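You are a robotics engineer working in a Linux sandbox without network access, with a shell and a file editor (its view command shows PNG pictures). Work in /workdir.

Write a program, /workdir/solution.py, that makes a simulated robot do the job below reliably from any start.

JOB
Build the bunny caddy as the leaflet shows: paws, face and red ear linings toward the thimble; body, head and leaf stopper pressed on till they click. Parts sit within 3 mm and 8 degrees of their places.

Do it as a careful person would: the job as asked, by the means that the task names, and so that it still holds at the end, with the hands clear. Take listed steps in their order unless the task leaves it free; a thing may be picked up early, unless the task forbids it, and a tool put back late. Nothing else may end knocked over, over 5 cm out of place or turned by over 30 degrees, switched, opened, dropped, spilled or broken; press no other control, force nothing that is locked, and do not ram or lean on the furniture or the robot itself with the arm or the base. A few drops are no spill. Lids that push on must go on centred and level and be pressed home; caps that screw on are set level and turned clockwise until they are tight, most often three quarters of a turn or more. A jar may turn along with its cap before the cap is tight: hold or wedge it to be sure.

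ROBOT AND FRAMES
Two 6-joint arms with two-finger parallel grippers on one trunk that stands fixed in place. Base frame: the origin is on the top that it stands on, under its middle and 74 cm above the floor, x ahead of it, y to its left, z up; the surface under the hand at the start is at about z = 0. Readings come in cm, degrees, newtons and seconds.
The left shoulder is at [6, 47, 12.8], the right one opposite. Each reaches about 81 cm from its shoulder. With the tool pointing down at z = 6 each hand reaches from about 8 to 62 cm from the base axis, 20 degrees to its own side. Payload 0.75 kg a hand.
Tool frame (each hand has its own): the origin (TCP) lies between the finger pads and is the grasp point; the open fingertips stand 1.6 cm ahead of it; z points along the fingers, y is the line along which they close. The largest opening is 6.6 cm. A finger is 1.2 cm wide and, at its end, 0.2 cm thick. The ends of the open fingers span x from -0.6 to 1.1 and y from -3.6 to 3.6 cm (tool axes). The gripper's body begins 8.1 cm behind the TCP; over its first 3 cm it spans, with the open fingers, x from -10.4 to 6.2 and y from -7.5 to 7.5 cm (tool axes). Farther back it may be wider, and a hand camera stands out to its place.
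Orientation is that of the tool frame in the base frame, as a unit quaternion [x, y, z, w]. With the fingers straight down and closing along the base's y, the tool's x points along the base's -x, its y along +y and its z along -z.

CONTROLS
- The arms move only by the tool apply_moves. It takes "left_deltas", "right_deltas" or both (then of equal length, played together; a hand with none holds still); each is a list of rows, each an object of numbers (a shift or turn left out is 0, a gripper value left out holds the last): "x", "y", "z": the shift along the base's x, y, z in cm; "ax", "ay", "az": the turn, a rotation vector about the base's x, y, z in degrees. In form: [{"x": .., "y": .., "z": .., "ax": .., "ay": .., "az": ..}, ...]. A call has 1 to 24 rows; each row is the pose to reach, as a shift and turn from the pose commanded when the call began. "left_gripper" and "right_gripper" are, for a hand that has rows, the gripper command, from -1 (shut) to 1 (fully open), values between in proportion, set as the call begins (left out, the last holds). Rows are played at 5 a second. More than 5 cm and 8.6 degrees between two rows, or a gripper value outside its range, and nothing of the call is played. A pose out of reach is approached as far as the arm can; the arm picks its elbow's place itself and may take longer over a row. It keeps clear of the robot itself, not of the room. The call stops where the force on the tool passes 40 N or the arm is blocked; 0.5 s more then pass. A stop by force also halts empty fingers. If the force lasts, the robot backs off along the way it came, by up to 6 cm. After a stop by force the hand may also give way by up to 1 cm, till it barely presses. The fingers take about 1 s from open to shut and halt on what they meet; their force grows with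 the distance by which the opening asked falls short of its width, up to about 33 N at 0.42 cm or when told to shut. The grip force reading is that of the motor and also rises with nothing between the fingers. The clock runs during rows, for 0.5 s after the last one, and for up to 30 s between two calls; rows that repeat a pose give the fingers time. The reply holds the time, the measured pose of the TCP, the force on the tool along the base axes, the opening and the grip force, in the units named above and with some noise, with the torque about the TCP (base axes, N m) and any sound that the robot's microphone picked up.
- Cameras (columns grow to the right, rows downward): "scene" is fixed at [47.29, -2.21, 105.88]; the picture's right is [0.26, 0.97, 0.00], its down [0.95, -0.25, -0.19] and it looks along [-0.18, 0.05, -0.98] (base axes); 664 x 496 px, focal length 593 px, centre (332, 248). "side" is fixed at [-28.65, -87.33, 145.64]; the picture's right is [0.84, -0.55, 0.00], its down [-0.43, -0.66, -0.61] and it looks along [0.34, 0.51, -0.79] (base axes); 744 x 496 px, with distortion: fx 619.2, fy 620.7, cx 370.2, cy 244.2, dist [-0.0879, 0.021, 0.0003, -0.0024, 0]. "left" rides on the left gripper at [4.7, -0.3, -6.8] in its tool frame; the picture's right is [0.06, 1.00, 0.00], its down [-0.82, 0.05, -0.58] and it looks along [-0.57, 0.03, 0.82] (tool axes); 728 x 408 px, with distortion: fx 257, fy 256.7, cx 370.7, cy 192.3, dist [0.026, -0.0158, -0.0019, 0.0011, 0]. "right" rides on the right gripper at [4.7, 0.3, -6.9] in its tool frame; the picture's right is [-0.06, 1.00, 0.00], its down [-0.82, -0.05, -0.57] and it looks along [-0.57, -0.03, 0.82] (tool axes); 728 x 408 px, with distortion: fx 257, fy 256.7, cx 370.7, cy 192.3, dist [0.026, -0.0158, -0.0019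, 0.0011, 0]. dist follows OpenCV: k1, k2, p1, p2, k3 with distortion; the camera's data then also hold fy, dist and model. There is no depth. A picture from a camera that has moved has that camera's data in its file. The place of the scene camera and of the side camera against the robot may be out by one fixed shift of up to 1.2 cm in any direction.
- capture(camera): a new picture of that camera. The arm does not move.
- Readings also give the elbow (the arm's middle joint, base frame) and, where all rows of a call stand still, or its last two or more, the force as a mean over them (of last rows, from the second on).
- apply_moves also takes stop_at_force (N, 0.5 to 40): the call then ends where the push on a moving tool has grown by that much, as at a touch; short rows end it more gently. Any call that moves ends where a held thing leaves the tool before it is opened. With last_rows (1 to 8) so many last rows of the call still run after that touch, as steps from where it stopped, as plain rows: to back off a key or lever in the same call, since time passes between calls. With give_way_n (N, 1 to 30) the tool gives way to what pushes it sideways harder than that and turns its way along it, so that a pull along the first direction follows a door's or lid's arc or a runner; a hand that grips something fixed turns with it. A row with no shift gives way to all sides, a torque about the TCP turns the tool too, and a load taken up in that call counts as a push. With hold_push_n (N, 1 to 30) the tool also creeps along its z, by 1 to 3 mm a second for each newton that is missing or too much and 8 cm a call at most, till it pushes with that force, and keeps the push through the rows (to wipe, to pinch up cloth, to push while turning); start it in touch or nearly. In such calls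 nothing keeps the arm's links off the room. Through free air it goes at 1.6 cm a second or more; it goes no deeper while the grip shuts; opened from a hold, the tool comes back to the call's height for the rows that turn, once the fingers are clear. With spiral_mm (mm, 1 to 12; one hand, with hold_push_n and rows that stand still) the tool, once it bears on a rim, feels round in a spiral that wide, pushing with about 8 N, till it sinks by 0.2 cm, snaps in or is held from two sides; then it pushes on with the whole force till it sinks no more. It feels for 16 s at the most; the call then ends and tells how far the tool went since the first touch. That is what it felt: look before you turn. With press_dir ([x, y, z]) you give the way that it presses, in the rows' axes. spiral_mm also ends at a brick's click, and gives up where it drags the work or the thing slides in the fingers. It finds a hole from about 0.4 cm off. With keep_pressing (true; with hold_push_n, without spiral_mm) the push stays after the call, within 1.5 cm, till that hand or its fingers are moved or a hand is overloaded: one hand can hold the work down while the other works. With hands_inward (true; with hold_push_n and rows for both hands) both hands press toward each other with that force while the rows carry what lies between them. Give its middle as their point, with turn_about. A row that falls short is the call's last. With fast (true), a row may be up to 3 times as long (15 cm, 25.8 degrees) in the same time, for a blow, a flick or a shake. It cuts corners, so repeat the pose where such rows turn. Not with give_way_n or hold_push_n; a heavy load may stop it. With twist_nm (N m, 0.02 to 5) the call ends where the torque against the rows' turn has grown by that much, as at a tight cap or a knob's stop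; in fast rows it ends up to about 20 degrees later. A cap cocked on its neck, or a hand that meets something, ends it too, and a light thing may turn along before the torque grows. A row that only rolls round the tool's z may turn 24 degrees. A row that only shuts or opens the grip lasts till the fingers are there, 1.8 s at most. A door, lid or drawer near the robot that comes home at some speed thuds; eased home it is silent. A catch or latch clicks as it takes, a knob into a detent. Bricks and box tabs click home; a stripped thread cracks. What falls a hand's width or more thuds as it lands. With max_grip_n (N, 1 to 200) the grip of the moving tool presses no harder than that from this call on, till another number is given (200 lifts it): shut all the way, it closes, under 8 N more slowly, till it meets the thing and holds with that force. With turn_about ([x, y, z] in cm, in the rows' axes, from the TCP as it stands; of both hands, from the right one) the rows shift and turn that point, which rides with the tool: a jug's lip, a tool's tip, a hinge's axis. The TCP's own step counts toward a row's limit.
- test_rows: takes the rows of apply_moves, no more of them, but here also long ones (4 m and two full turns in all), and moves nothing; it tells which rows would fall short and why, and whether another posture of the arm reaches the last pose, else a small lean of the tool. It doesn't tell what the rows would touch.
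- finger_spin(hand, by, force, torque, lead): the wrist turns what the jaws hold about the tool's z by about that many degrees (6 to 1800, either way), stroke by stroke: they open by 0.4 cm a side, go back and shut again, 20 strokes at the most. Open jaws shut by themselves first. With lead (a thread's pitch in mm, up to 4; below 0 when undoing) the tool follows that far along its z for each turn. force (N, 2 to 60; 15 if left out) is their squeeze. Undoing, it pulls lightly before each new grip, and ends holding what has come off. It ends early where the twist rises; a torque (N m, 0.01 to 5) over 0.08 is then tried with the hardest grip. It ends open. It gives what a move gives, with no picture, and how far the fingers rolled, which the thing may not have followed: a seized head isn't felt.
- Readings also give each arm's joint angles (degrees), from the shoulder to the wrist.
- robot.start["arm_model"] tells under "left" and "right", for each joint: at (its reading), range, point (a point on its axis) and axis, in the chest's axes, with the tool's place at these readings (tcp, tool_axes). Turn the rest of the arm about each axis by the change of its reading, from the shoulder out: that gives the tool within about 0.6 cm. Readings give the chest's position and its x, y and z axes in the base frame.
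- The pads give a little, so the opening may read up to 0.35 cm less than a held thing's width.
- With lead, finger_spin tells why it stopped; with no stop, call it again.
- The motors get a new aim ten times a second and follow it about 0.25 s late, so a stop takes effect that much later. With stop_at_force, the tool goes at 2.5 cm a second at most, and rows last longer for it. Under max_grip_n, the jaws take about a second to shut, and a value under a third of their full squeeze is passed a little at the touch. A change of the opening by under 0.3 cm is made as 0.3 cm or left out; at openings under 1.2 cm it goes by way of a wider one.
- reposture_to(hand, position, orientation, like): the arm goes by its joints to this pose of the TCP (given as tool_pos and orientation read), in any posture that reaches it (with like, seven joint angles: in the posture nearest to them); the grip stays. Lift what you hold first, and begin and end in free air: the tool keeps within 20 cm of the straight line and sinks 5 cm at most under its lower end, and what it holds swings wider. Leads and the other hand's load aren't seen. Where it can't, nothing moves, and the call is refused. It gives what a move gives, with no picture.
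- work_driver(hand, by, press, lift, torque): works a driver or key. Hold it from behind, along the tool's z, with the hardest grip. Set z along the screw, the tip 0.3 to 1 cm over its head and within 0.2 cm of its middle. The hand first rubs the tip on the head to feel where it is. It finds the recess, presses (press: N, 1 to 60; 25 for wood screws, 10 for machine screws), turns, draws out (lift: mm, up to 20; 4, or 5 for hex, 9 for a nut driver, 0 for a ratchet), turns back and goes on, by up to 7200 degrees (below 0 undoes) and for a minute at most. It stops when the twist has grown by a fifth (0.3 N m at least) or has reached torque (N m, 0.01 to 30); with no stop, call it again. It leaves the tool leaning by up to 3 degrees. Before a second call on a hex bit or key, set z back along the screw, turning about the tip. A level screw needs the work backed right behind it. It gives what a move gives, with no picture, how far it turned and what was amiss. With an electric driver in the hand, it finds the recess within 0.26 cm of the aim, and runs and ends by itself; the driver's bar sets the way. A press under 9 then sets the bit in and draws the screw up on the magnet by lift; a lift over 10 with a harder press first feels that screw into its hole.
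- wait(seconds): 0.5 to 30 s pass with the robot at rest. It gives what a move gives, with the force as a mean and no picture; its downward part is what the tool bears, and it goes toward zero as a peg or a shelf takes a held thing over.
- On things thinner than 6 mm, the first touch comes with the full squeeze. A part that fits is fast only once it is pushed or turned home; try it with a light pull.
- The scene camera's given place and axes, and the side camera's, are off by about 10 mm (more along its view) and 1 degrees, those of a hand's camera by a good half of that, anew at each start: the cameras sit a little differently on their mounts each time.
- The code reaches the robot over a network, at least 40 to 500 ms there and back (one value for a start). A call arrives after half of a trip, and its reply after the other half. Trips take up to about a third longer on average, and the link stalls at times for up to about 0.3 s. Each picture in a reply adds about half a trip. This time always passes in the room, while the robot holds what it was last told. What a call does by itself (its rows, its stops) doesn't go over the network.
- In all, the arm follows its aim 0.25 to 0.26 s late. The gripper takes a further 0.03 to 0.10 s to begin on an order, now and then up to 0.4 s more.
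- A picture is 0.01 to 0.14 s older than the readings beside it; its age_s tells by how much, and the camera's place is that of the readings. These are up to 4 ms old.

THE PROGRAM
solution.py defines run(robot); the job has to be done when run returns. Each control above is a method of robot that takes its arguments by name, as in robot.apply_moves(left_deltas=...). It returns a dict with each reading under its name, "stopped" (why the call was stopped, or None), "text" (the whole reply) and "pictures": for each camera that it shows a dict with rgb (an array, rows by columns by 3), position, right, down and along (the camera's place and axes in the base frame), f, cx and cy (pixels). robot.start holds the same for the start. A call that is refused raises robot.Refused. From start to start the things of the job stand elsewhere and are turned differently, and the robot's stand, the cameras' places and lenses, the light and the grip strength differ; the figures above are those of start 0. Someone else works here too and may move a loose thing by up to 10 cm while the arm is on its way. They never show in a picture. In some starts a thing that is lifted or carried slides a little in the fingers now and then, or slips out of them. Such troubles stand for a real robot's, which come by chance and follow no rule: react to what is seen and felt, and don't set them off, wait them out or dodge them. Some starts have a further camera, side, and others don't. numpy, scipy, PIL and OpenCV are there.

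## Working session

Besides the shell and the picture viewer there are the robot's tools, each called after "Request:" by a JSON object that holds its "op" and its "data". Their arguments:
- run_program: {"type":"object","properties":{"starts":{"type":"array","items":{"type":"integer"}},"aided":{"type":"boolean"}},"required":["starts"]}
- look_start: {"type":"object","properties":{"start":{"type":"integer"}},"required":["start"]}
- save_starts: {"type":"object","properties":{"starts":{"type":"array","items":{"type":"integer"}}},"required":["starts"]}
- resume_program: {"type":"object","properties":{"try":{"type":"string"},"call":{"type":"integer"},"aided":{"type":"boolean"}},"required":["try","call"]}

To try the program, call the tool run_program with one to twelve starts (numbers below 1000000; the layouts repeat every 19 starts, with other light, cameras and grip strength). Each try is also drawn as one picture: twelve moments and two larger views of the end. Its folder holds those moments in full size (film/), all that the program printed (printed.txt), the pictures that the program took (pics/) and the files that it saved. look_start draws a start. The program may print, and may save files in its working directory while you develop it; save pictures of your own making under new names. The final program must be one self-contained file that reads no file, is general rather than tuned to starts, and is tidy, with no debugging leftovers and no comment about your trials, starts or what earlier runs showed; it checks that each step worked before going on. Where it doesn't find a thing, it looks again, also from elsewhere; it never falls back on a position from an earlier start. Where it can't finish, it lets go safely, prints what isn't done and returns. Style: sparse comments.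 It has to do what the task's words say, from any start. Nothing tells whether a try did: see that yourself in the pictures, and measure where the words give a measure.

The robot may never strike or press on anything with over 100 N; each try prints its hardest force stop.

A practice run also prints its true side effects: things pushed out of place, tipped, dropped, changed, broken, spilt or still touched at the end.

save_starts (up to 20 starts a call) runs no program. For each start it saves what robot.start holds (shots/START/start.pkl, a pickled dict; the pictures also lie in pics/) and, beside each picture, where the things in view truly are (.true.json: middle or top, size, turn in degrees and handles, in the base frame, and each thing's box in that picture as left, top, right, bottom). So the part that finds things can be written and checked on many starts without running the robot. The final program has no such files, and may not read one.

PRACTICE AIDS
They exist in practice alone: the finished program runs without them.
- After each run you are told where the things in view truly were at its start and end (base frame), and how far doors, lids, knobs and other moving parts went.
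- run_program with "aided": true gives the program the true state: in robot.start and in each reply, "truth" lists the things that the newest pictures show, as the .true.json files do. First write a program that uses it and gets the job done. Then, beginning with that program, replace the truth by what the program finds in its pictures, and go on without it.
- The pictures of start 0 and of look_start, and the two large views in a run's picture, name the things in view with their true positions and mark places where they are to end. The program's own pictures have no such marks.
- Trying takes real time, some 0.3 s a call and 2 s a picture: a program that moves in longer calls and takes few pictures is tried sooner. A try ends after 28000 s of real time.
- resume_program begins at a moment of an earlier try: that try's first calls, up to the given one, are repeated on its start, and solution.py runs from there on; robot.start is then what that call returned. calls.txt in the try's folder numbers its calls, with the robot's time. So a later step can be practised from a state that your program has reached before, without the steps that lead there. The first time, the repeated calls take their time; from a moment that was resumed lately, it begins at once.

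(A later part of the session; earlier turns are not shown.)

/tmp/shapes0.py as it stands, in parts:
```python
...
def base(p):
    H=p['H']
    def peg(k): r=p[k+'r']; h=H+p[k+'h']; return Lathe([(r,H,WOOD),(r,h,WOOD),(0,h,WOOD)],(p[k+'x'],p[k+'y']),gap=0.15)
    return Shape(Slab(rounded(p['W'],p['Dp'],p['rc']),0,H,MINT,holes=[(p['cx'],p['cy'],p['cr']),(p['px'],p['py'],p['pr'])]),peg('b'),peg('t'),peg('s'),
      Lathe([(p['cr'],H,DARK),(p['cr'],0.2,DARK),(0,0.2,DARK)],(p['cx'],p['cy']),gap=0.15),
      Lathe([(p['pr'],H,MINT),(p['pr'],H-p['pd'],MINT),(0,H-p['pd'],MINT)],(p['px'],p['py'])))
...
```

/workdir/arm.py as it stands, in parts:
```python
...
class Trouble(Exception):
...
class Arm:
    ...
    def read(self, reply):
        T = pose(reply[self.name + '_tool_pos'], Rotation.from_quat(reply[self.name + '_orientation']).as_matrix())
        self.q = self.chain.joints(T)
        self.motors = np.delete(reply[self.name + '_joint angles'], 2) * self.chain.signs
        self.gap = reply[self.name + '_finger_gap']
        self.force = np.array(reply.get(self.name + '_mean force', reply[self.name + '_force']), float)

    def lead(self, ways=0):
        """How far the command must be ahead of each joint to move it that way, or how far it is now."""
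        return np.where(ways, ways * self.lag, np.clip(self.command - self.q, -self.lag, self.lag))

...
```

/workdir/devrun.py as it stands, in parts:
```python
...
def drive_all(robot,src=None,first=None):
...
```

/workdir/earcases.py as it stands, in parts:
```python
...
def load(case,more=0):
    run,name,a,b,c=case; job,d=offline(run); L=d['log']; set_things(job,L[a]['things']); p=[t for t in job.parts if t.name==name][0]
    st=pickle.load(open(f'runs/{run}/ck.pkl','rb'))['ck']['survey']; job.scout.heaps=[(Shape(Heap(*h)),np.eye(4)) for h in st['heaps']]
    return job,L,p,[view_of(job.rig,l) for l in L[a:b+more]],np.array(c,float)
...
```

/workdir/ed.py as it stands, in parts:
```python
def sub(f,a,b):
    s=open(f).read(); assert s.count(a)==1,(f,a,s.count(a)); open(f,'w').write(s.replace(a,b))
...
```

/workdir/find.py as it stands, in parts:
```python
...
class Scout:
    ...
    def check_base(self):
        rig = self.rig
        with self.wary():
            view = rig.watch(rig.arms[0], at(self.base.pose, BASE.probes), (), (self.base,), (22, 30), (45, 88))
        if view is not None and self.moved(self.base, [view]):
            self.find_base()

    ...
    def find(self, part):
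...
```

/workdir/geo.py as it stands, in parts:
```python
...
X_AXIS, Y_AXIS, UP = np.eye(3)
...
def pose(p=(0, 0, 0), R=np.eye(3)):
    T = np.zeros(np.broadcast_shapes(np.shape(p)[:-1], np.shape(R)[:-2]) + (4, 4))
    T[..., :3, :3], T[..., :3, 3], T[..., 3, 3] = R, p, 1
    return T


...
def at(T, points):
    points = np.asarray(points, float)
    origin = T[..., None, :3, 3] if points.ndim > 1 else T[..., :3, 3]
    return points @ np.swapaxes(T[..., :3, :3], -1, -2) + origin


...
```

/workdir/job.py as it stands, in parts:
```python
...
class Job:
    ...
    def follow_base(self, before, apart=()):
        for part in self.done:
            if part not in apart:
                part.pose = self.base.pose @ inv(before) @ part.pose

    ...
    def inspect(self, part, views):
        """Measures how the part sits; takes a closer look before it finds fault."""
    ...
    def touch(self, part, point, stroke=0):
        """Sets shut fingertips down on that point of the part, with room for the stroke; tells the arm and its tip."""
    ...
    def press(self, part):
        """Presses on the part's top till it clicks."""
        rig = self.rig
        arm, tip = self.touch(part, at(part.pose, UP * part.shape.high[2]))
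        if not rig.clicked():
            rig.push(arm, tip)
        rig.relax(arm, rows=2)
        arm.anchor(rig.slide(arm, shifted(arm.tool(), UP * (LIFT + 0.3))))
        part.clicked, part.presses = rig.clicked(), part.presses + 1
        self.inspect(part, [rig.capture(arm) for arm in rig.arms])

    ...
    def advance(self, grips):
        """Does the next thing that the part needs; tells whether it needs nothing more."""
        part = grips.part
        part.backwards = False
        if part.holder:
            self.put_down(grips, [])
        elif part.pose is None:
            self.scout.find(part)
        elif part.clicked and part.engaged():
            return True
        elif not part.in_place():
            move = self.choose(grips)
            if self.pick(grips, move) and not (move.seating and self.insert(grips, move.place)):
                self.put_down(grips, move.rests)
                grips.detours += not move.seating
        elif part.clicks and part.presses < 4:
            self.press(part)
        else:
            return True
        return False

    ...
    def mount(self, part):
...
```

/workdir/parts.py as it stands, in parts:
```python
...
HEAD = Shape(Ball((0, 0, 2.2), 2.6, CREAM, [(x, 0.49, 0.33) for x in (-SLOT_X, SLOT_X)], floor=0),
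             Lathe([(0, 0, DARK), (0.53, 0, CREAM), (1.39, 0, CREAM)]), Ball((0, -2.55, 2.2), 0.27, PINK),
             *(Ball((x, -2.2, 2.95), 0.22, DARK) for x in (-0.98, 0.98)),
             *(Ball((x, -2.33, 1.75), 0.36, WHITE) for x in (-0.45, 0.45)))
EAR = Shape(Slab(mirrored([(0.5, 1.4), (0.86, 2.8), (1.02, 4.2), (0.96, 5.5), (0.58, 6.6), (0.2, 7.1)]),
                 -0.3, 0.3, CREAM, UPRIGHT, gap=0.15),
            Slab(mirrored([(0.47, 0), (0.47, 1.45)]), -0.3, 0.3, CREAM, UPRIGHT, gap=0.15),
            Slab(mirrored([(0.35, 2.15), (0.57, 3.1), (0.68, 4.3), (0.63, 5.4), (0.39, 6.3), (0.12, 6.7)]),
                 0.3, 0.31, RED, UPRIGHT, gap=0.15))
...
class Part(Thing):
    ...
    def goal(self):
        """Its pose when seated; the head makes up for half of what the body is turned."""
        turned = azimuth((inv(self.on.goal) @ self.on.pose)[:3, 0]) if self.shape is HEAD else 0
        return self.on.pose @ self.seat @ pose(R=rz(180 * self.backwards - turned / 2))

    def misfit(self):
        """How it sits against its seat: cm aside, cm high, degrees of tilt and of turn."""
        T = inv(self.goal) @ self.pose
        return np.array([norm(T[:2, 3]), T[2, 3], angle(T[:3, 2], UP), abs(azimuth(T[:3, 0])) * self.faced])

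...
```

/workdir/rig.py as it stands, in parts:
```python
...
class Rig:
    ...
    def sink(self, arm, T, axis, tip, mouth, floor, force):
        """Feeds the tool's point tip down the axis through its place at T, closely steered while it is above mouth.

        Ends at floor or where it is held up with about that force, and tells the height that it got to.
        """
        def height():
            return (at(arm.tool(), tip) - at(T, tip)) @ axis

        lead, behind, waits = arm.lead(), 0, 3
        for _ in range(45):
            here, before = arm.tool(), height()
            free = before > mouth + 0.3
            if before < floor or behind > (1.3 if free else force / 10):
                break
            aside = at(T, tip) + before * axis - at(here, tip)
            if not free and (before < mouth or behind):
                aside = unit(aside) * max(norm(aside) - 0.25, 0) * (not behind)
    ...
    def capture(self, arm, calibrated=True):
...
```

```bash
cd /workdir && cat parts.py grip.py ed.py sm.sh build.sh
```

```text
from geo import *


# ---------------------------------------------------------------- the kit
# Each part has its origin under its middle and faces its -y.

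DECK, BOARD_TOP = 2.3, 0.8
BODY_PEG, THIMBLE_PEG, SPOOL_PEG, CARROT_HOLE, RECESS = (0, 1.8), (1.2, -4.2), (7.4, 2.2), (7.2, -3.6), (-7.2, -1.2)
SLOT_X = 1.13
UPRIGHT, ABOUT = pose(R=rx(90)), pose(R=rz(180))


def peg(centre, radius, top):
    return Lathe([(radius, DECK, WOOD), (radius, top, WOOD), (0, top, WOOD)], centre, gap=0.15)


def pit(centre, radius, top, bottom, paint):
    return Lathe([(radius, top, paint), (radius, bottom, paint), (0, bottom, paint)], centre, gap=0.15)


def mirrored(half):
    return half + [(-x, z) for x, z in half[::-1]]


def board(length, width, top):
    return Shape(Slab(oblong(24, 22), 0, BOARD_TOP - 0.05, WOOD, gap=0.8),
                 Slab(oblong(23, 21), BOARD_TOP - 0.04, BOARD_TOP, FELT, gap=0.8),
                 Slab(oblong(length, width, 0, 7), BOARD_TOP, top, BROWN, gap=0.4))


BASE = Shape(Slab(rounded(21.6, 13.2, 2.6), 0, DECK, MINT, holes=[(*CARROT_HOLE, 0.83), (*RECESS, 2.26)]),
             peg(BODY_PEG, 0.59, 4), peg(THIMBLE_PEG, 0.59, 3.8), peg(SPOOL_PEG, 0.39, 7.25),
             pit(CARROT_HOLE, 0.83, DECK, 0.7, DARK), pit(RECESS, 2.26, DECK, 1.65, MINT))
BODY = Shape(Lathe([(0, 1.9, DARK), (0.65, 1.9, DARK), (0.65, 0, CREAM), (2.29, 0, CREAM), (2.64, 0.6, BLUE),
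                    (2.72, 1.8, BLUE), (2.69, 2.6, BLUE), (2.57, 3.4, BLUE), (2.35, 4.3, CREAM), (1.81, 5.58, CREAM),
                    (1.3, 6.2, CREAM), (0.49, 6.2, WOOD), (0.49, 8.3, WOOD), (0, 8.3, WOOD)]),
             Ball((0, 2.9, 1.3), 0.89, WHITE), *(Ball((x, -2.15, 4.2), 0.64, CREAM) for x in (-1.1, 1.1)))
COLLAR = Shape(Lathe([(0.6, 0, PINK), (2.27, 0, PINK), (2.27, 0.9, PINK), (0.6, 0.9, DARK), (0.6, 0, DARK)]))
HEAD = Shape(Ball((0, 0, 2.2), 2.6, CREAM, [(x, 0.49, 0.33) for x in (-SLOT_X, SLOT_X)], floor=0),
             Lathe([(0, 0, DARK), (0.53, 0, CREAM), (1.39, 0, CREAM)]), Ball((0, -2.55, 2.2), 0.27, PINK),
             *(Ball((x, -2.2, 2.95), 0.22, DARK) for x in (-0.98, 0.98)),
             *(Ball((x, -2.33, 1.75), 0.36, WHITE) for x in (-0.45, 0.45)))
EAR = Shape(Slab(mirrored([(0.5, 1.4), (0.86, 2.8), (1.02, 4.2), (0.96, 5.5), (0.58, 6.6), (0.2, 7.1)]),
                 -0.3, 0.3, CREAM, UPRIGHT, gap=0.15),
            Slab(mirrored([(0.47, 0), (0.47, 1.45)]), -0.3, 0.3, CREAM, UPRIGHT, gap=0.15),
            Slab(mirrored([(0.35, 2.15), (0.57, 3.1), (0.68, 4.3), (0.63, 5.4), (0.39, 6.3), (0.12, 6.7)]),
                 0.3, 0.31, RED, UPRIGHT, gap=0.15))
THIMBLE = Shape(Lathe([(0, 2, GOLD), (0.65, 2, GOLD), (0.8, 0, BRASS), (0.98, 0, BRASS), (0.98, 0.22, BRASS),
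                       (0.88, 0.32, BRASS), (0.77, 1.92, GOLD), (0.55, 2.13, GOLD), (0, 2.2, GOLD)], gap=0.12))
SPOOL = Shape(Lathe([(0.5, 0, WOOD), (1.7, 0, WOOD), (1.7, 0.32, WOOD), (1.62, 0.32, PURPLE), (1.62, 3.88, WOOD),
                     (1.7, 3.88, WOOD), (1.7, 4.2, WOOD), (0.5, 4.2, DARK), (0.5, 0, DARK)]))
CUSHION = Shape(Lathe([(0, 0, WOOD), (2.2, 0, WOOD), (2.2, 2.08, WOOD), (0, 2.08, WOOD)]),
                Ball((0, 0, 2.3), (2.17, 2.17, 1.68), ROSE, floor=2.0))
CARROT = Shape(Lathe([(0, 0, ORANGE), (0.6, 0, ORANGE), (0.77, 0.2, ORANGE), (0.78, 1.75, ORANGE),
                      (1.01, 3.2, ORANGE), (1.16, 4.2, ORANGE), (1.245, 5.15, ORANGE), (1.22, 6, ORANGE),
                      (1.05, 6.4, ORANGE), (0.5, 6.4, DARK), (0.5, 3, DARK), (0, 3, DARK)], gap=0.15))
STOPPER = Shape(Lathe([(0, 0, GREEN), (0.49, 0, GREEN), (0.49, 0.9, GREEN), (0.72, 0.9, GREEN), (0.7, 1.8, GREEN),
                       (0.86, 2.94, GREEN), (0.645, 3.43, GREEN), (0, 3.43, GREEN)], gap=0.12))
BUNNY_BOARD, NOTIONS_BOARD = board(13, 3, 2.2), board(14, 4, 2.4)
LEAFLET = Shape(Slab(oblong(42, 30, 0, 15), -0.04, 0, WHITE, pose(R=rx(62)), gap=1.0),
                Hull([(x, y, z) for x in (-20.5, 20.5) for y, z in ((0.5, 0), (14.3, 26), (19.3, 0))]))
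POLE = Shape(Lathe([(5, 0, NONE), (5, 14, NONE), (3, 15, NONE), (3, 70, NONE), (0, 70, NONE)], gap=2))
PEDESTAL = Shape(Lathe([(10.5, 0, NONE), (10.5, 1, NONE), (7.5, 1, NONE), (7.5, 16, NONE), (0, 16, NONE)], gap=2))


class Thing:
    """A shape at a pose; while an arm holds it, the pose is in that arm's tool frame."""

    def __init__(self, name, shape, T=None):
        self.name, self.shape, self.pose, self.holder = name, shape, T, None

    def placed(self, tools):
        return self.pose if self.holder is None else tools[self.holder] @ self.pose


def rests(*tilts, rolls=(0,), step=20):
    """Rotations for these tilts of a part's axis, all the way round."""
    return [rz(a) @ ry(tilt) @ rz(roll) for tilt in tilts for roll in rolls
            for a in (range(0, 360, step) if tilt % 180 else [0])]


class Part(Thing):
    """A loose part.

    paint shows most at the height blob, rests are the ways it may lie, and holds the heights and widths at
    which it is gripped. It ends at seat in the frame of the thing it goes on, after sliding in by depth.
    """

    def __init__(self, name, shape, paint, blob, rests, holds, on, seat, depth, lean=0, faced=False, clicks=False):
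        super().__init__(name, shape)
        self.paint, self.blob, self.rests, self.holds = paint, UP * blob, rests, holds
        self.on, self.seat, self.depth, self.faced, self.clicks = on, pose(seat, ry(lean)), depth, faced, clicks
        self.clicked, self.presses, self.last, self.backwards = False, 0, None, False

    @property
    def goal(self):
        """Its pose when seated; the head makes up for half of what the body is turned."""
        turned = azimuth((inv(self.on.goal) @ self.on.pose)[:3, 0]) if self.shape is HEAD else 0
        return self.on.pose @ self.seat @ pose(R=rz(180 * self.backwards - turned / 2))

    def misfit(self):
        """How it sits against its seat: cm aside, cm high, degrees of tilt and of turn."""
        T = inv(self.goal) @ self.pose
        return np.array([norm(T[:2, 3]), T[2, 3], angle(T[:3, 2], UP), abs(azimuth(T[:3, 0])) * self.faced])

    def engaged(self):
        aside, high, tilt, _ = self.misfit()
        return aside < 0.6 and high < self.depth and tilt < 25

    def in_place(self):
        loose = self.clicks and not self.clicked
        limits = (0.45, 0.3, 12, 9) if self.shape is EAR else (0.35, 0.7, 7, 4) if loose else (0.35, 0.3, 7, 8)
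        return (self.misfit() < limits).all()

    def resting(self, spot, R):
        return pose(spot - np.r_[(R @ self.blob)[:2], (self.shape.cloud @ R[2]).min()], R)


def kit(base):
    """The parts in the leaflet's order."""
    body = Part('body', BODY, BLUE, 2.4, rests(0, rolls=range(0, 360, 30)) + rests(85, 101.5, rolls=(-38, -142), step=15),
                [(1.3, 5.38), (1.9, 5.44), (2.6, 5.4)], base, (*BODY_PEG, DECK), 1.7, faced=True, clicks=True)
    collar = Part('collar', COLLAR, PINK, 0.6, rests(0), [(0.5, 4.54)], body, (0, 0, 6.2), 2.1)
    head = Part('head', HEAD, CREAM, 2.2, rests(0, rolls=range(0, 360, 20)), [(2.2, 5.2)],
                body, (0, 0, 7.1), 1.2, faced=True, clicks=True)
    lying = rests(90, rolls=(90, -90), step=15) + rests(83, 103, rolls=(0, 180), step=15)
    ears = [Part(name, EAR, RED, 4.2, lying, [(4.6, 0.6), (5.6, 0.6), (3.9, 2.04)],
                 head, (0.82 * side, 0, 3.38), 1.25, 15 * side, faced=True) for name, side in (('right ear', 1), ('left ear', -1))]
    thimble = Part('thimble', THIMBLE, GOLD, 1.1, rests(0, 96, 180, step=30), [(1.0, 1.67), (1.4, 1.62)],
                   base, (*THIMBLE_PEG, DECK), 1.5)
    spool = Part('spool', SPOOL, PURPLE, 2.1, rests(0) + rests(90)[:9], [(2.1, 3.3), (2.9, 3.3)],
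                 base, (*SPOOL_PEG, DECK), 4.9)
    cushion = Part('pincushion', CUSHION, ROSE, 2.8, rests(0, 90, 135, 180, step=30), [(1.5, 4.4)],
                   base, (*RECESS, 1.65), 0.65)
    carrot = Part('carrot', CARROT, ORANGE, 3.6, rests(0, 84, 180, step=15), [(4.7, 2.42), (5.4, 2.48)],
                  base, (*CARROT_HOLE, 0.7), 1.6)
    stopper = Part('leaf stopper', STOPPER, GREEN, 2, rests(0, 85, 180), [(2.1, 1.5), (2.6, 1.62)],
                   carrot, (0, 0, 5.5), 0.9, clicks=True)
    return [body, collar, head, *ears, thimble, spool, cushion, carrot, stopper]
from find import *


# ---------------------------------------------------------------- choosing a grip

STANDOFF, LIFT, PAD_X, TIGHT = 4.0, 3.0, 0.25, 0.7


def levelled(T):
    """T turned about its own axis so that its y lies level."""
    return T @ pose(R=rz(azimuth(T[2, :3])))


def spun_like(T, other):
    """T turned about its own axis to match other as nearly as it can."""
    return pose(T[:3, 3], swing(other[:3, 2], T[:3, 2]) @ other[:3, :3])


class Grips:
    """Tool poses in a part's frame. Rows are kinds of grip; columns are turns that look alike on a round part."""

    def __init__(self, rig, part):
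        self.rig, self.part, self.margin = rig, part, 0.05
        self.detours, self.tried, self.views = 0, [], []
        shape, holds = part.shape, range(len(part.holds))
        turns = np.arange(0, 360, {EAR: 90, BODY: 10}.get(shape, 15))
        if shape is HEAD:
            kinds = grid(holds, [0.4], np.arange(0, 151, 12), np.arange(0, 360, 30))
        elif shape is EAR:
            kinds = grid(holds, (0.4, 0.8, 1.1, 1.35, 1.5, 1.65, 1.8), np.arange(0, 101, 4), (0, 180))
        else:
            kinds = grid(holds, (0.4, 0.8, 1.1, 1.35), np.arange(0, 151, 7.5), (0, 180))
        kinds = np.c_[np.array(part.holds)[kinds[:, 0].astype(int)], kinds[:, 1:]]
        if shape in (THIMBLE, SPOOL, STOPPER):
            kinds = np.vstack([kinds, grid([shape.half[2]], [shape.high[2]], (0.8, 1.1, 1.25, 1.35), [90], (90, -90))])
        columns = 1 if part.faced else len(turns)
        height, width, depth, tilt, roll = np.repeat(kinds, len(turns), 0).T
        poses = (pose(UP * height[:, None], leaning(np.tile(turns, len(kinds)), tilt, roll))
                 @ pose(-PAD_X * X_AXIS - UP * depth[:, None]))

        def room(solid, more, back=0):
            return gaps([(solid, np.eye(4))], at(poses, hand_centres(width + more) - UP * back), HAND[:, 3]).min(1)

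        snug = room(shape, 0.3)
        fits = (snug > -0.05) & (snug < 0.4) & (room(shape, TIGHT, 1.5) > 0.05) & (room(shape, TIGHT, 3) > 0.05)
        cost = 0.4 * depth + 1.0 * (np.abs(roll) == 90) * (shape is not HEAD) + 1.5 * (width > 1) * (shape is EAR)
        if shape is BODY:
            cost += 5 * np.maximum(0.1 - room(Shape(*shape.pieces[1:]), -0.25), 0)
        self.poses, self.fits = poses.reshape(-1, columns, 4, 4), fits.reshape(-1, columns)
        self.height, self.width, self.cost = height[::columns], width[::columns], cost[::columns]

    def held(self):
        """The one grip that the part is held with now."""
        hold, columns = copy(self), self.poses.shape[1]
        hold.poses = (pose(R=rz(np.arange(columns) * 360 / columns)) @ inv(self.part.pose))[None]
        hold.fits, hold.cost, hold.width = np.ones((1, columns), bool), np.zeros(1), np.array([self.part.holder.gap])
        hold.margin = -0.2
        return hold

    def rate(self, arm, T, seating=False):
        """How well each kind of grip suits the arm with the part at T, and the tool's pose in its best turn."""
        part = self.part
        tools = (T if part.faced else levelled(T)) @ self.poses
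        tilt, slant = angle(tools[..., :3, 2], -UP), np.abs(tools[..., 2, 1])
        valid = self.fits & (tilt < min(100, 56 + 6 * T[2, 3])) & (slant < 0.65)
        rise = T[:3, 2] * (LIFT + part.depth) if seating else UP * LIFT
        ways = np.stack([tools[valid], tools[valid] @ pose(-UP * STANDOFF), shifted(tools[valid], rise)], 1)
        q = arm.joints(ways)
        room = arm.chain.room(q).min(1)
        free = (room > 2 + 5 * self.margin) & (np.abs(q - q[:, :1]).max((1, 2)) < 50)
        clear, gap = np.full(len(q), 9.0), self.width[np.nonzero(valid)[0]] + TIGHT
        for k in range(3):
            clear[free] = np.minimum(clear[free], self.rig.clearance(arm, q[free, k], gap[free], (part,), alone=True))
            free &= clear > self.margin
        score = np.full(valid.shape, -np.inf)
        score[valid] = np.where(free, 2.5 * np.minimum(clear - 0.5, 0) + np.minimum(room / 25 - 1, 0), -np.inf)
        score -= (tilt / (50 if seating else 70)) ** 2 + 2 * slant + 3 * (slant > 0.45) + self.cost[:, None]
        for tried in self.tried:
            unlike = norm(tools[..., :3, 3] - tried[:3, 3]) / 5 + angle(tools[..., :3, 2], tried[:3, 2]) / 15
            score -= 1.5 * np.exp(-unlike ** 2)
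        best, rows = score.argmax(1), np.arange(len(score))
        return score[rows, best], tools[rows, best]


class Move:
    """One carry by an arm: the tool's poses at its two ends, and how good it is."""

    def __init__(self, arm, here, there, seating):
        total = here[0] + there[0]
        self.kind = total.argmax()
        self.arm, self.score, self.seating = arm, total[self.kind], seating
        self.pick, self.place = here[1][self.kind], there[1][self.kind]


def stable(part):
    """The ways in which a part may be put down."""
    upright = rests(0, rolls=range(0, 360, 45) if part.faced else (0,))
    if part.shape is HEAD:
        return upright + rests(60, rolls=(0, 180), step=60)
    lying = {BODY: rests(101.5, rolls=(-38, -142), step=45), EAR: rests(90, rolls=(90, -90), step=30)}
    for shape, tilt in ((THIMBLE, 95), (SPOOL, 90), (CUSHION, 90), (CARROT, 85), (STOPPER, 85)):
        lying[shape] = rests(tilt, step=30)
    return upright * (part.shape not in (EAR, CARROT, STOPPER)) + lying.get(part.shape, [])


def plan(grips, lying, spots):
    """The next carry: to the seat if one grip serves well, else to a resting place from which one does."""
    part, arms = grips.part, grips.rig.arms
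    here = [grips.rate(arm, lying, part.engaged()) for arm in arms]
    seat = [grips.rate(arm, part.goal, seating=True) for arm in arms]

    def link(a, b, seating=False):
        return max((Move(*ends, seating) for ends in zip(arms, a, b)), key=lambda move: move.score)

    best = link(here, seat, True)
    best_score, stops = best.score, []
    for spot in spots:
        if best_score > -4.5:
            break
        for R in stable(part):
            stops.append([grips.rate(arm, part.resting(spot, R)) for arm in arms])
            first = link(here, stops[-1])
            score = 0.4 * first.score + link(stops[-1], seat).score - 1 - grips.detours
            if score > best_score:
                best, best_score = first, score
    if best_score == -np.inf:
        onward = [link(stop, seat).score for stop in stops]
        for stop in stops:
            first = link(here, stop)
            if first.score > -np.inf:
                score = first.score + max(link(stop, second).score + rest for second, rest in zip(stops, onward))
                if score > best_score:
                    best, best_score = first, score
    return best if best_score > -np.inf else None
def sub(f,a,b):
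    s=open(f).read(); assert s.count(a)==1,(f,a,s.count(a)); open(f,'w').write(s.replace(a,b))
def cut(f,a,z,b):
    "replace from a up to (not incl.) z; z None = end"
    s=open(f).read(); i=s.index(a); j=len(s) if z is None else s.index(z,i+1); open(f,'w').write(s[:i]+b+s[j:])
# sm.sh NNN : notable lines of each try
for d in runs/$1_start*; do echo "== ${d#runs/} $(tail -1 $d/dev.txt | cut -c1-60)"; grep -E "TROUBLE|DROP|DRAG|FAILED|FOUND|SURVEY|STOPPED|CRASH|MOVED|LOST|REST|put_down| False (left|right)|close look|False\) (True|False)|regard . False" $d/dev.txt | grep -v "advance TROUBLE the .* is not where\|pick TROUBLE\|find TROUBLE\|confirm TROUBLE xx" | cut -c1-${2:-150} | awk '{k=$0; sub(/^ *[0-9]+ p[0-9]+ */,"",k); if(seen[k]++<2) print}' | head -${3:-25}; done
#!/bin/bash
# usage: build.sh a.py b.py ... -> solution.py
python3 - "$@" <<'PY'
import sys,re,os
mods=[os.path.splitext(f)[0] for f in os.listdir('.') if f.endswith('.py')]
out=[]
for f in sys.argv[1:]:
    s=open(f).read()
    s=re.sub(r'^from (%s) import .*\n'%'|'.join(mods),'',s,flags=re.M)
    out.append(s.strip('\n'))
open('solution.py','w').write('\n\n\n'.join(out)+'\n')
PY
python3 -c "import ast;ast.parse(open('solution.py').read())"
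```

```bash
cd /workdir && grep -v " servo" runs/027_start66/dev.txt | cut -c1-260 | sed -n 1,80p; cat res.json; grep -h "inspect head" runs/02[5-7]_*/dev.txt | cut -c1-120 | head -60
```

```text
  43 p14  calibration [3.6 2.2 1.2 1.4 1.6 1.4 1.4 1.6 1.  1.3 1.1 1.3 1.7 1.6]
  86 p29  [survey] t 462 cpu 73
  95 p31    confirm 2 0.67 [ 0.03 -0.05  0.05  0.23  0.2  -0.34] at [10.2 32.   2. ] tilt 101 ([10.6, 32.0, 2.0], 167.0, 101)
 101 p31  pick body True left seat score -3.0 tilts 61 45 h 1.9 cost 0.16 w 5.44 gap 5.16
 105 p32    regard 1 True 0.59 n 133 d [-0.09 -0.01 -0.23  0.91 -2.88 -1.22]
 116 p35    measure 3 [0.7  0.53] n [542 587] d [ 0.01 -0.    0.04  0.18 -0.19 -0.03] 
 116 p35    front True extra calls 0 
 128 p35    sink mouth 1.7 -> 0.12 rot [-0.5 -0.2 -0.3] h/side/Fz 224/16/1 205/5/0 186/7/1 179/2/1 168/6/1 137/6/1 122/5/2 68/6/1 25/18/2 17/21/4 13/12/7 12/12/9 []
 133 p37    measure 2 [0.67 0.61] n [401 430] d [-0.09  0.15  0.17  0.03  0.29 -0.96] 
 133 p37  inspect body (array([0.02, 0.17, 0.3 , 1.56]), True) False ([29.9, 4.9, 6.6], -90.0, 0)
 145 p37    sink mouth 0.15 -> -0.14 rot [-0.3 -0.6 -0. ] h/side/Fz 72/10/5 44/3/5 5/1/4 -3/3/8 -14/5/14 ['snap']
 149 p39    measure 2 [0.84 0.76] n [139  99] d [-0.04  0.01  0.12  0.15 -0.01 -0.39] 
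 149 p39  inspect body (array([0.03, 0.12, 0.15, 1.95]), True) True ([29.9, 4.8, 6.5], -90.0, 0)
 149 p39  [body] t 601 cpu 78
 156 p41    confirm 2 0.48 [ 0.01  0.03  0.01 -1.27  1.34  0.  ] at [25.8 32.5  1.3] tilt 2 ([26.2, 32.4, 1.3], -88.0, 0)
 162 p41  pick collar True left seat score -1.8 tilts 0 0 h 0.5 cost 0.54 w 4.54 gap 4.32
 165 p42    regard 1 True 0.55 n 120 d [-0.15  0.01 -0.13 -0.3   3.38 -0.  ]
 175 p45    measure 3 [0.56 0.79 0.8 ] n [294 618 348] d [-0.01 -0.01  0.01  0.14 -4.06  0.01] 
 189 p45    sink mouth 2.1 -> -0.12 rot [-0.1  0.   0.1] h/side/Fz 319/20/-4 290/11/1 249/5/-3 241/7/0 202/7/-2 200/5/3 152/12/1 121/8/1 85/4/3 7/2/1 -9/2/15 -11/2/16 -11/2/18 -12/3/19 []
 194 p47    measure 2 [0.66 0.81 0.73] n [221 474 223] d [ 0.06 -0.01 -0.01 -2.77 -1.11  0.  ] 
 194 p47  inspect collar (array([0.05, 0.04, 3.14, 0.  ]), True) False ([29.5, 4.8, 9.0], -78.0, 0)
 194 p47  [collar] t 697 cpu 80
 202 p49    confirm 2 0.64 [ 0.    0.05 -0.12 -0.19  0.51 -0.27] at [48.5 33.3  2.2] tilt 0 ([49.1, 33.2, 2.4], -86.0, 0)
 211 p49  pick head True left seat score -0.3 tilts 0 0 h 2.2 cost 0.16 w 5.2 gap 4.84
 214 p50    regard 1 True 0.75 n 141 d [ 0.04  0.01 -0.06  0.11  0.21 -0.97]
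 225 p53    measure 3 [0.63 0.83 0.67] n [321 340 218] d [ 0.02  0.01  0.   -0.13  0.02 -0.22] 
 230 p54    front True extra calls 5 
 242 p54    sink mouth 1.2 -> 0.65 rot [-2.4 -1.3  0. ] h/side/Fz 183/18/1 150/15/3 148/14/0 149/13/-3 151/9/2 138/13/3 124/14/6 120/23/10 92/34/8 77/34/11 70/28/9 65/27/16 []
 247 p56    measure 2 [0.69 0.79 0.77] n [321 378 101] d [-0.03  0.07  0.67  6.66 -3.79  1.8 ] 
 265 p60    measure 4 [0.63 0.84 0.76] n [587 559 251] d [ 0.02  0.05 -0.1   7.09 -4.35 -0.52] 
 265 p60  inspect head (array([0.05, 0.72, 8.13, 1.68]), False) False ([29.3, 4.6, 12.5], -88.0, 8)
 273 p62    confirm 2 0.64 [ 0.03  0.05 -0.03  0.15 -0.02 -0.39] at [28.8  4.7 12.3] tilt 8 ([29.3, 4.6, 12.5], -88.0, 8)
 281 p62  pick head True right seat score -1.1 tilts 32 24 h 2.2 cost 0.16 w 5.2 gap 4.8
 282 p62    FAILED play stopped in row 4 (right hand): the held thing left the tool; the commanded pose  [68. 25. 68. -5. 59.  9.]
 282 p62  glide TROUBLE the right arm was stopped: stopped in row 4 (right hand): the held thing left the tool; the commanded pose is now the measured one
 282 p62  insert TROUBLE the right arm was stopped: stopped in row 4 (right hand): the held thing left the tool; the commanded pose is now the measured one
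 282 p62  advance TROUBLE the right arm was stopped: stopped in row 4 (right hand): the held thing left the tool; the commanded pose is now the measured one
 301 p67    close look head [31.  -7.3  1.9] 2
 349 p85    close look head [-6.5 42.5  2.6] 2
 356 p87    close look head [63.5 25.1  2.5] 2
 357 p87  find TROUBLE the head was not found
 357 p87  advance TROUBLE the head was not found
 373 p92    close look head [29.4  4.6 11.3] 2
 380 p94    close look head [24.1 -8.3  2. ] 2
 418 p108 find TROUBLE the head was not found
 418 p108 advance TROUBLE the head was not found
 420 p108 mount TROUBLE gave up on the head: the head was not found
 420 p108 STOPPED gave up on the head: the head was not found
["024_start39","head",364,"right ear",[35.2,9.1,16.2],"right ear"]
 283 p61  inspect head (array([0.06, 0.56, 1.36, 0.77]), True) False ([31.2, -3.6, 12.4], -83.0, 2)
 311 p63  inspect head (array([0.08, 0.01, 1.15, 1.16]), True) True ([31.1, -3.6, 11.8], -83.0, 0)
 785 p135 inspect head (array([0.08, 0.05, 2.75, 0.71]), True) True ([31.1, -3.6, 11.8], -84.0, 0)
 462 p108 inspect head (array([0.06, 0.59, 3.19, 0.7 ]), True) False ([20.0, 6.4, 12.4], -96.0, 4)
 493 p110 inspect head (array([ 0.06, -0.02,  0.83,  0.61]), True) True ([20.1, 6.5, 11.8], -97.0, 1)
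 913 p175 inspect head (array([0.  , 0.04, 0.39, 2.7 ]), True) True ([20.1, 6.4, 11.8], -95.0, 0)
 262 p61  inspect head (array([0.01, 0.62, 2.24, 0.01]), True) False ([33.5, 0.2, 12.4], -102.0, 2)
 291 p63  inspect head (array([0.04, 0.01, 0.48, 0.01]), True) True ([33.4, 0.3, 11.8], -102.0, 1)
 769 p133 inspect head (array([0.09, 0.03, 2.6 , 1.17]), True) True ([33.4, 0.2, 11.8], -101.0, 0)
 245 p56  inspect head (array([0.04, 0.55, 1.09, 0.8 ]), True) False ([36.1, 3.0, 12.3], -85.0, 1)
 264 p58  inspect head (array([ 0.09, -0.03,  1.39,  1.67]), True) True ([36.1, 3.0, 11.8], -85.0, 1)
 668 p122 inspect head (array([0.01, 0.05, 0.37, 1.01]), True) True ([35.9, 2.8, 11.8], -86.0, 0)
 279 p62  inspect head (array([0.03, 0.54, 1.5 , 0.18]), True) False ([31.7, 1.5, 12.3], -93.0, 2)
 296 p64  inspect head (array([0.03, 0.06, 1.13, 0.36]), True) True ([31.7, 1.5, 11.8], -93.0, 1)
 707 p131 inspect head (array([0.11, 0.04, 4.11, 0.65]), True) True ([31.7, 1.2, 11.8], -94.0, 0)
 303 p61  inspect head (array([0.02, 0.46, 2.25, 0.89]), True) False ([32.3, 1.8, 12.3], -71.0, 2)
 332 p63  inspect head (array([0.05, 0.04, 3.58, 1.87]), True) True ([32.3, 1.7, 11.9], -70.0, 3)
 761 p130 inspect head (array([0.06, 0.05, 2.69, 3.07]), True) True ([32.3, 1.7, 11.8], -70.0, 0)
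 289 p58  inspect head (array([0.03, 0.55, 2.63, 1.24]), True) False ([35.3, 2.7, 12.3], -89.0, 3)
 316 p60  inspect head (array([0.02, 0.09, 1.7 , 0.1 ]), True) True ([35.3, 2.6, 11.9], -89.0, 2)
 847 p139 inspect head (array([0.11, 0.04, 3.48, 0.31]), True) True ([35.3, 2.3, 11.8], -90.0, 0)
 355 p77  inspect head (array([0.02, 0.62, 0.49, 0.53]), True) False ([43.4, 4.0, 12.4], -80.0, 0)
 380 p79  inspect head (array([0.03, 0.07, 1.19, 1.12]), True) True ([43.4, 4.0, 11.8], -80.0, 1)
 846 p149 inspect head (array([0.11, 0.04, 3.19, 1.92]), True) True ([43.1, 3.4, 11.8], -84.0, 0)
 382 p100 inspect head (array([0.06, 0.5 , 2.75, 0.06]), True) False ([28.3, 9.0, 12.3], -98.0, 3)
 408 p102 inspect head (array([0.04, 0.14, 3.53, 0.44]), True) True ([28.3, 9.0, 11.9], -98.0, 3)
 822 p167 inspect head (array([0.02, 0.07, 0.24, 0.26]), True) True ([28.4, 8.7, 11.8], -98.0, 1)
 265 p60  inspect head (array([0.05, 0.72, 8.13, 1.68]), False) False ([29.3, 4.6, 12.5], -88.0, 8)
```

```bash
cd /workdir && cat > e1.py <<'EOF'
from ed import *
sub('parts.py',"""        loose = self.clicks and not self.clicked
        limits = (0.45, 0.3, 12, 9) if self.shape is EAR else (0.35, 0.7, 7, 4) if loose else (0.35, 0.3, 7, 8)
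        return (self.misfit() < limits).all()
""","""        \"\"\"Whether it sits as it should or, before its click, well enough to be pressed on.\"\"\"
        limits = (0.45, 0.3, 12, 9) if self.shape is EAR else (0.35, 0.3, 7, 8)
        if self.clicks and not self.clicked:
            limits = (0.35, 0.9, 12, 4.5) if self.shape is HEAD and self.presses < 2 else (0.35, 0.7, 7, 4)
        return (self.misfit() < limits).all()
""")
sub('job.py',"""        \"\"\"Presses on the part's top till it clicks.\"\"\"
        rig = self.rig
        arm, tip = self.touch(part, at(part.pose, UP * part.shape.high[2]))
""","""        \"\"\"Presses on the part's top till it clicks; on the head, a little against the way it leans.\"\"\"
        rig, top = self.rig, at(part.pose, UP * part.shape.high[2])
        if part.shape is HEAD:
            top[:2] += 1.3 * (at(part.goal, UP * part.shape.high[2]) - top)[:2]
        arm, tip = self.touch(part, top)
""")
sub('job.py',"""        elif part.pose is None:
            self.scout.find(part)
""","""        elif part.pose is None:
            before = self.base.pose
            self.scout.check_base()
            self.follow_base(before)
            self.scout.find(part)
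""")
sub('rig.py',"lead, behind, waits = arm.lead(), 0, 3","lead, behind, waits = arm.lead(), 0, 5")
EOF
python3 e1.py && cat > d5.py <<'EOF'
from devrun import *
import json
def run(robot):
    run_,ck,n,name,upto=json.load(open('/workdir/res.json'))
    def first(tap,job):
        tap.n=n
        for a in job.rig.arms: a.read(robot.start); a.command=a.q
        p=[p for p in job.parts if p.name==name][0]; p.pose=p.goal@pose(UP*.6)
        job.inspect(p,[job.rig.capture(a) for a in job.rig.arms])
        for p in job.parts:
            if p not in job.done: job.mount(p)
            if p.name==upto: raise Trouble('enough')
    drive_all(robot,(run_,ck),first)
EOF
echo '["027_start66","collar",265,"head","head"]' > res.json && ./b devrun.py d5.py && sed -n 262,267p runs/027_start66/calls.txt | cut -c1-150
```

```text
262 633.7 s apply_moves
263 637.3 s apply_moves
264 638.6 s apply_moves
265 639.1 s capture
266 641.9 s apply_moves
267 645.7 s apply_moves
```

Request:
{"op": "resume_program", "data": {"try": "027_start66", "call": 265, "aided": true}}

```text
start 66: the program ran to its end; ended at 776 s after 72 calls; force stops 1, the hardest at 40 N; side effects: none; picture: runs/028_start66/film.png
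truly, at the start (base frame, cm): caddy base middle [27.7, 4.7, 3.7], turned -89.0 degrees; bunny collar middle [26.2, 32.4, 1.3], turned -88.0 degrees; wooden ear middle [34.6, 35.7, 4.4], turned -88.0 degrees; wooden ear middle [34.8, 28.7, 4.4], turned -88.0 degrees; pincushion middle [29.5, -18.7, 2.8], turned 45.0 degrees; wooden spool middle [42.8, -26.4, 1.6], turned -99.0 degrees; thimble middle [13.7, 2.8, 1.1], turned 50.0 degrees; carrot needle tube middle [2.7, -14.2, 3.2], turned 38.0 degrees; bunny body middle [10.6, 32.0, 2.0], turned 167.0 degrees; bunny head middle [49.1, 33.2, 2.4], turned -86.0 degrees; leaf stopper middle [19.8, -41.8, 0.8], turned -86.0 degrees; bunny parts board middle [27.7, 32.0, 1.1], turned -88.0 degrees; caddy notions parts board middle [28.6, -24.4, 1.2], turned -90.0 degrees; leaflet middle [55.3, 4.8, 13.3], turned -84.0 degrees
truly, at the end (base frame, cm): caddy base middle [27.6, 4.8, 3.7], turned -89.0 degrees; bunny collar middle [29.5, 4.8, 9.0], turned -78.0 degrees; wooden ear middle [34.6, 35.7, 4.4], turned -88.0 degrees; wooden ear middle [34.8, 28.7, 4.4], turned -88.0 degrees; pincushion middle [29.5, -18.7, 2.8], turned 45.0 degrees; wooden spool middle [42.8, -26.4, 1.6], turned -99.0 degrees; thimble middle [13.7, 2.8, 1.1], turned 50.0 degrees; carrot needle tube middle [2.7, -14.2, 3.2], turned 38.0 degrees; bunny body middle [29.9, 4.8, 6.5], turned -90.0 degrees; bunny head middle [29.4, 4.8, 11.8], turned -86.0 degrees; leaf stopper middle [19.8, -41.8, 0.8], turned -86.0 degrees; bunny parts board middle [27.7, 32.0, 1.1], turned -88.0 degrees; doll quilt middle [29.1, -53.2, 1.9], its own corners [[26.7, -57.5, 0.1], [20.2, -52.1, 0.1], [42.2, -53.3, 0.1], [37.4, -64.7, 0.1]], 26% lying open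; caddy notions parts board middle [28.6, -24.4, 1.2], turned -90.0 degrees
Stopped: enough
done 3 calls 337 pics 6
```

```bash
cd /workdir && grep -v " servo" runs/028_start66/dev.txt | cut -c1-260; cat runs/028_start66/printed.txt | cut -c1-300
```

```text
 267 p2     measure 2 [0.52 0.77 0.55] n [151 160  21] d [-0.03  0.15  0.07  7.69 -3.93  1.35] 
 267 p2   inspect head (array([0.07, 0.87, 8.77, 1.83]), True) False ([29.3, 4.6, 12.5], -88.0, 8)
 281 p2     sink mouth 0.15 -> -0.29 rot [-0.8 -0.5 -0.1] h/side/Fz 83/8/3 61/7/4 56/3/4 46/1/4 23/5/4 -14/1/3 -27/5/3 -29/2/5 []
 297 p2     FAILED play stopped in row 4 (left hand): the force on the tool passed its limit at 40 N (th [-61.  24.  69.   1.  85.  87.]
 297 p2     push z/Fz 0/3 -4/9 -6/6 -8/8 -8/7 -9/13 -10/10 -11/7 -10/15 -11/15 -13/20 -14/26 -15/31 -16/33 -18/35 -3/37 moved [ 0.07  0.16 -0.03] [0.2 0.2 0.2] []
 301 p4     measure 2 [0.8  0.72 0.71] n [ 70 178  29] d [-0.04 -0.11 -0.18  3.81 -2.82  1.85] 
 301 p4   inspect head (array([0.06, 0.62, 5.01, 4.  ]), True) False ([29.3, 4.7, 12.4], -86.0, 5)
 314 p4     sink mouth 0.15 -> -0.03 rot [-0.6  0.3  0.1] h/side/Fz 86/5/4 67/7/4 45/9/4 36/5/4 11/1/4 -3/3/5 -3/3/6 []
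 327 p4     push z/Fz 0/9 2/-0 1/5 -0/2 -0/0 0/-1 -3/4 -4/6 -6/15 -11/21 -13/18 -21/23 -57/25 moved [ 0.23  0.09 -0.57] [ 0.9  0.1 -0.1] ['snap']
 331 p6     measure 2 [0.8  0.73 0.63] n [125  90   6] d [-0.06 -0.04  0.05  1.18 -0.6  -0.19] 
 331 p6   inspect head (array([0.03, 0.05, 1.32, 3.78]), True) True ([29.4, 4.8, 11.8], -86.0, 1)
 331 p6   [head] t 175 cpu 2
 331 p6   STOPPED enough
Stopped: enough
done 3 calls 337 pics 6
```

```bash
cd /workdir && mkdir -p bak/w10 && cp geo.py kin.py parts.py vision.py arm.py rig.py calib.py find.py grip.py job.py main.py bak/w10/ && ./b devrun.py d2.py && wc -l solution.py
```

```text
2668 solution.py
```

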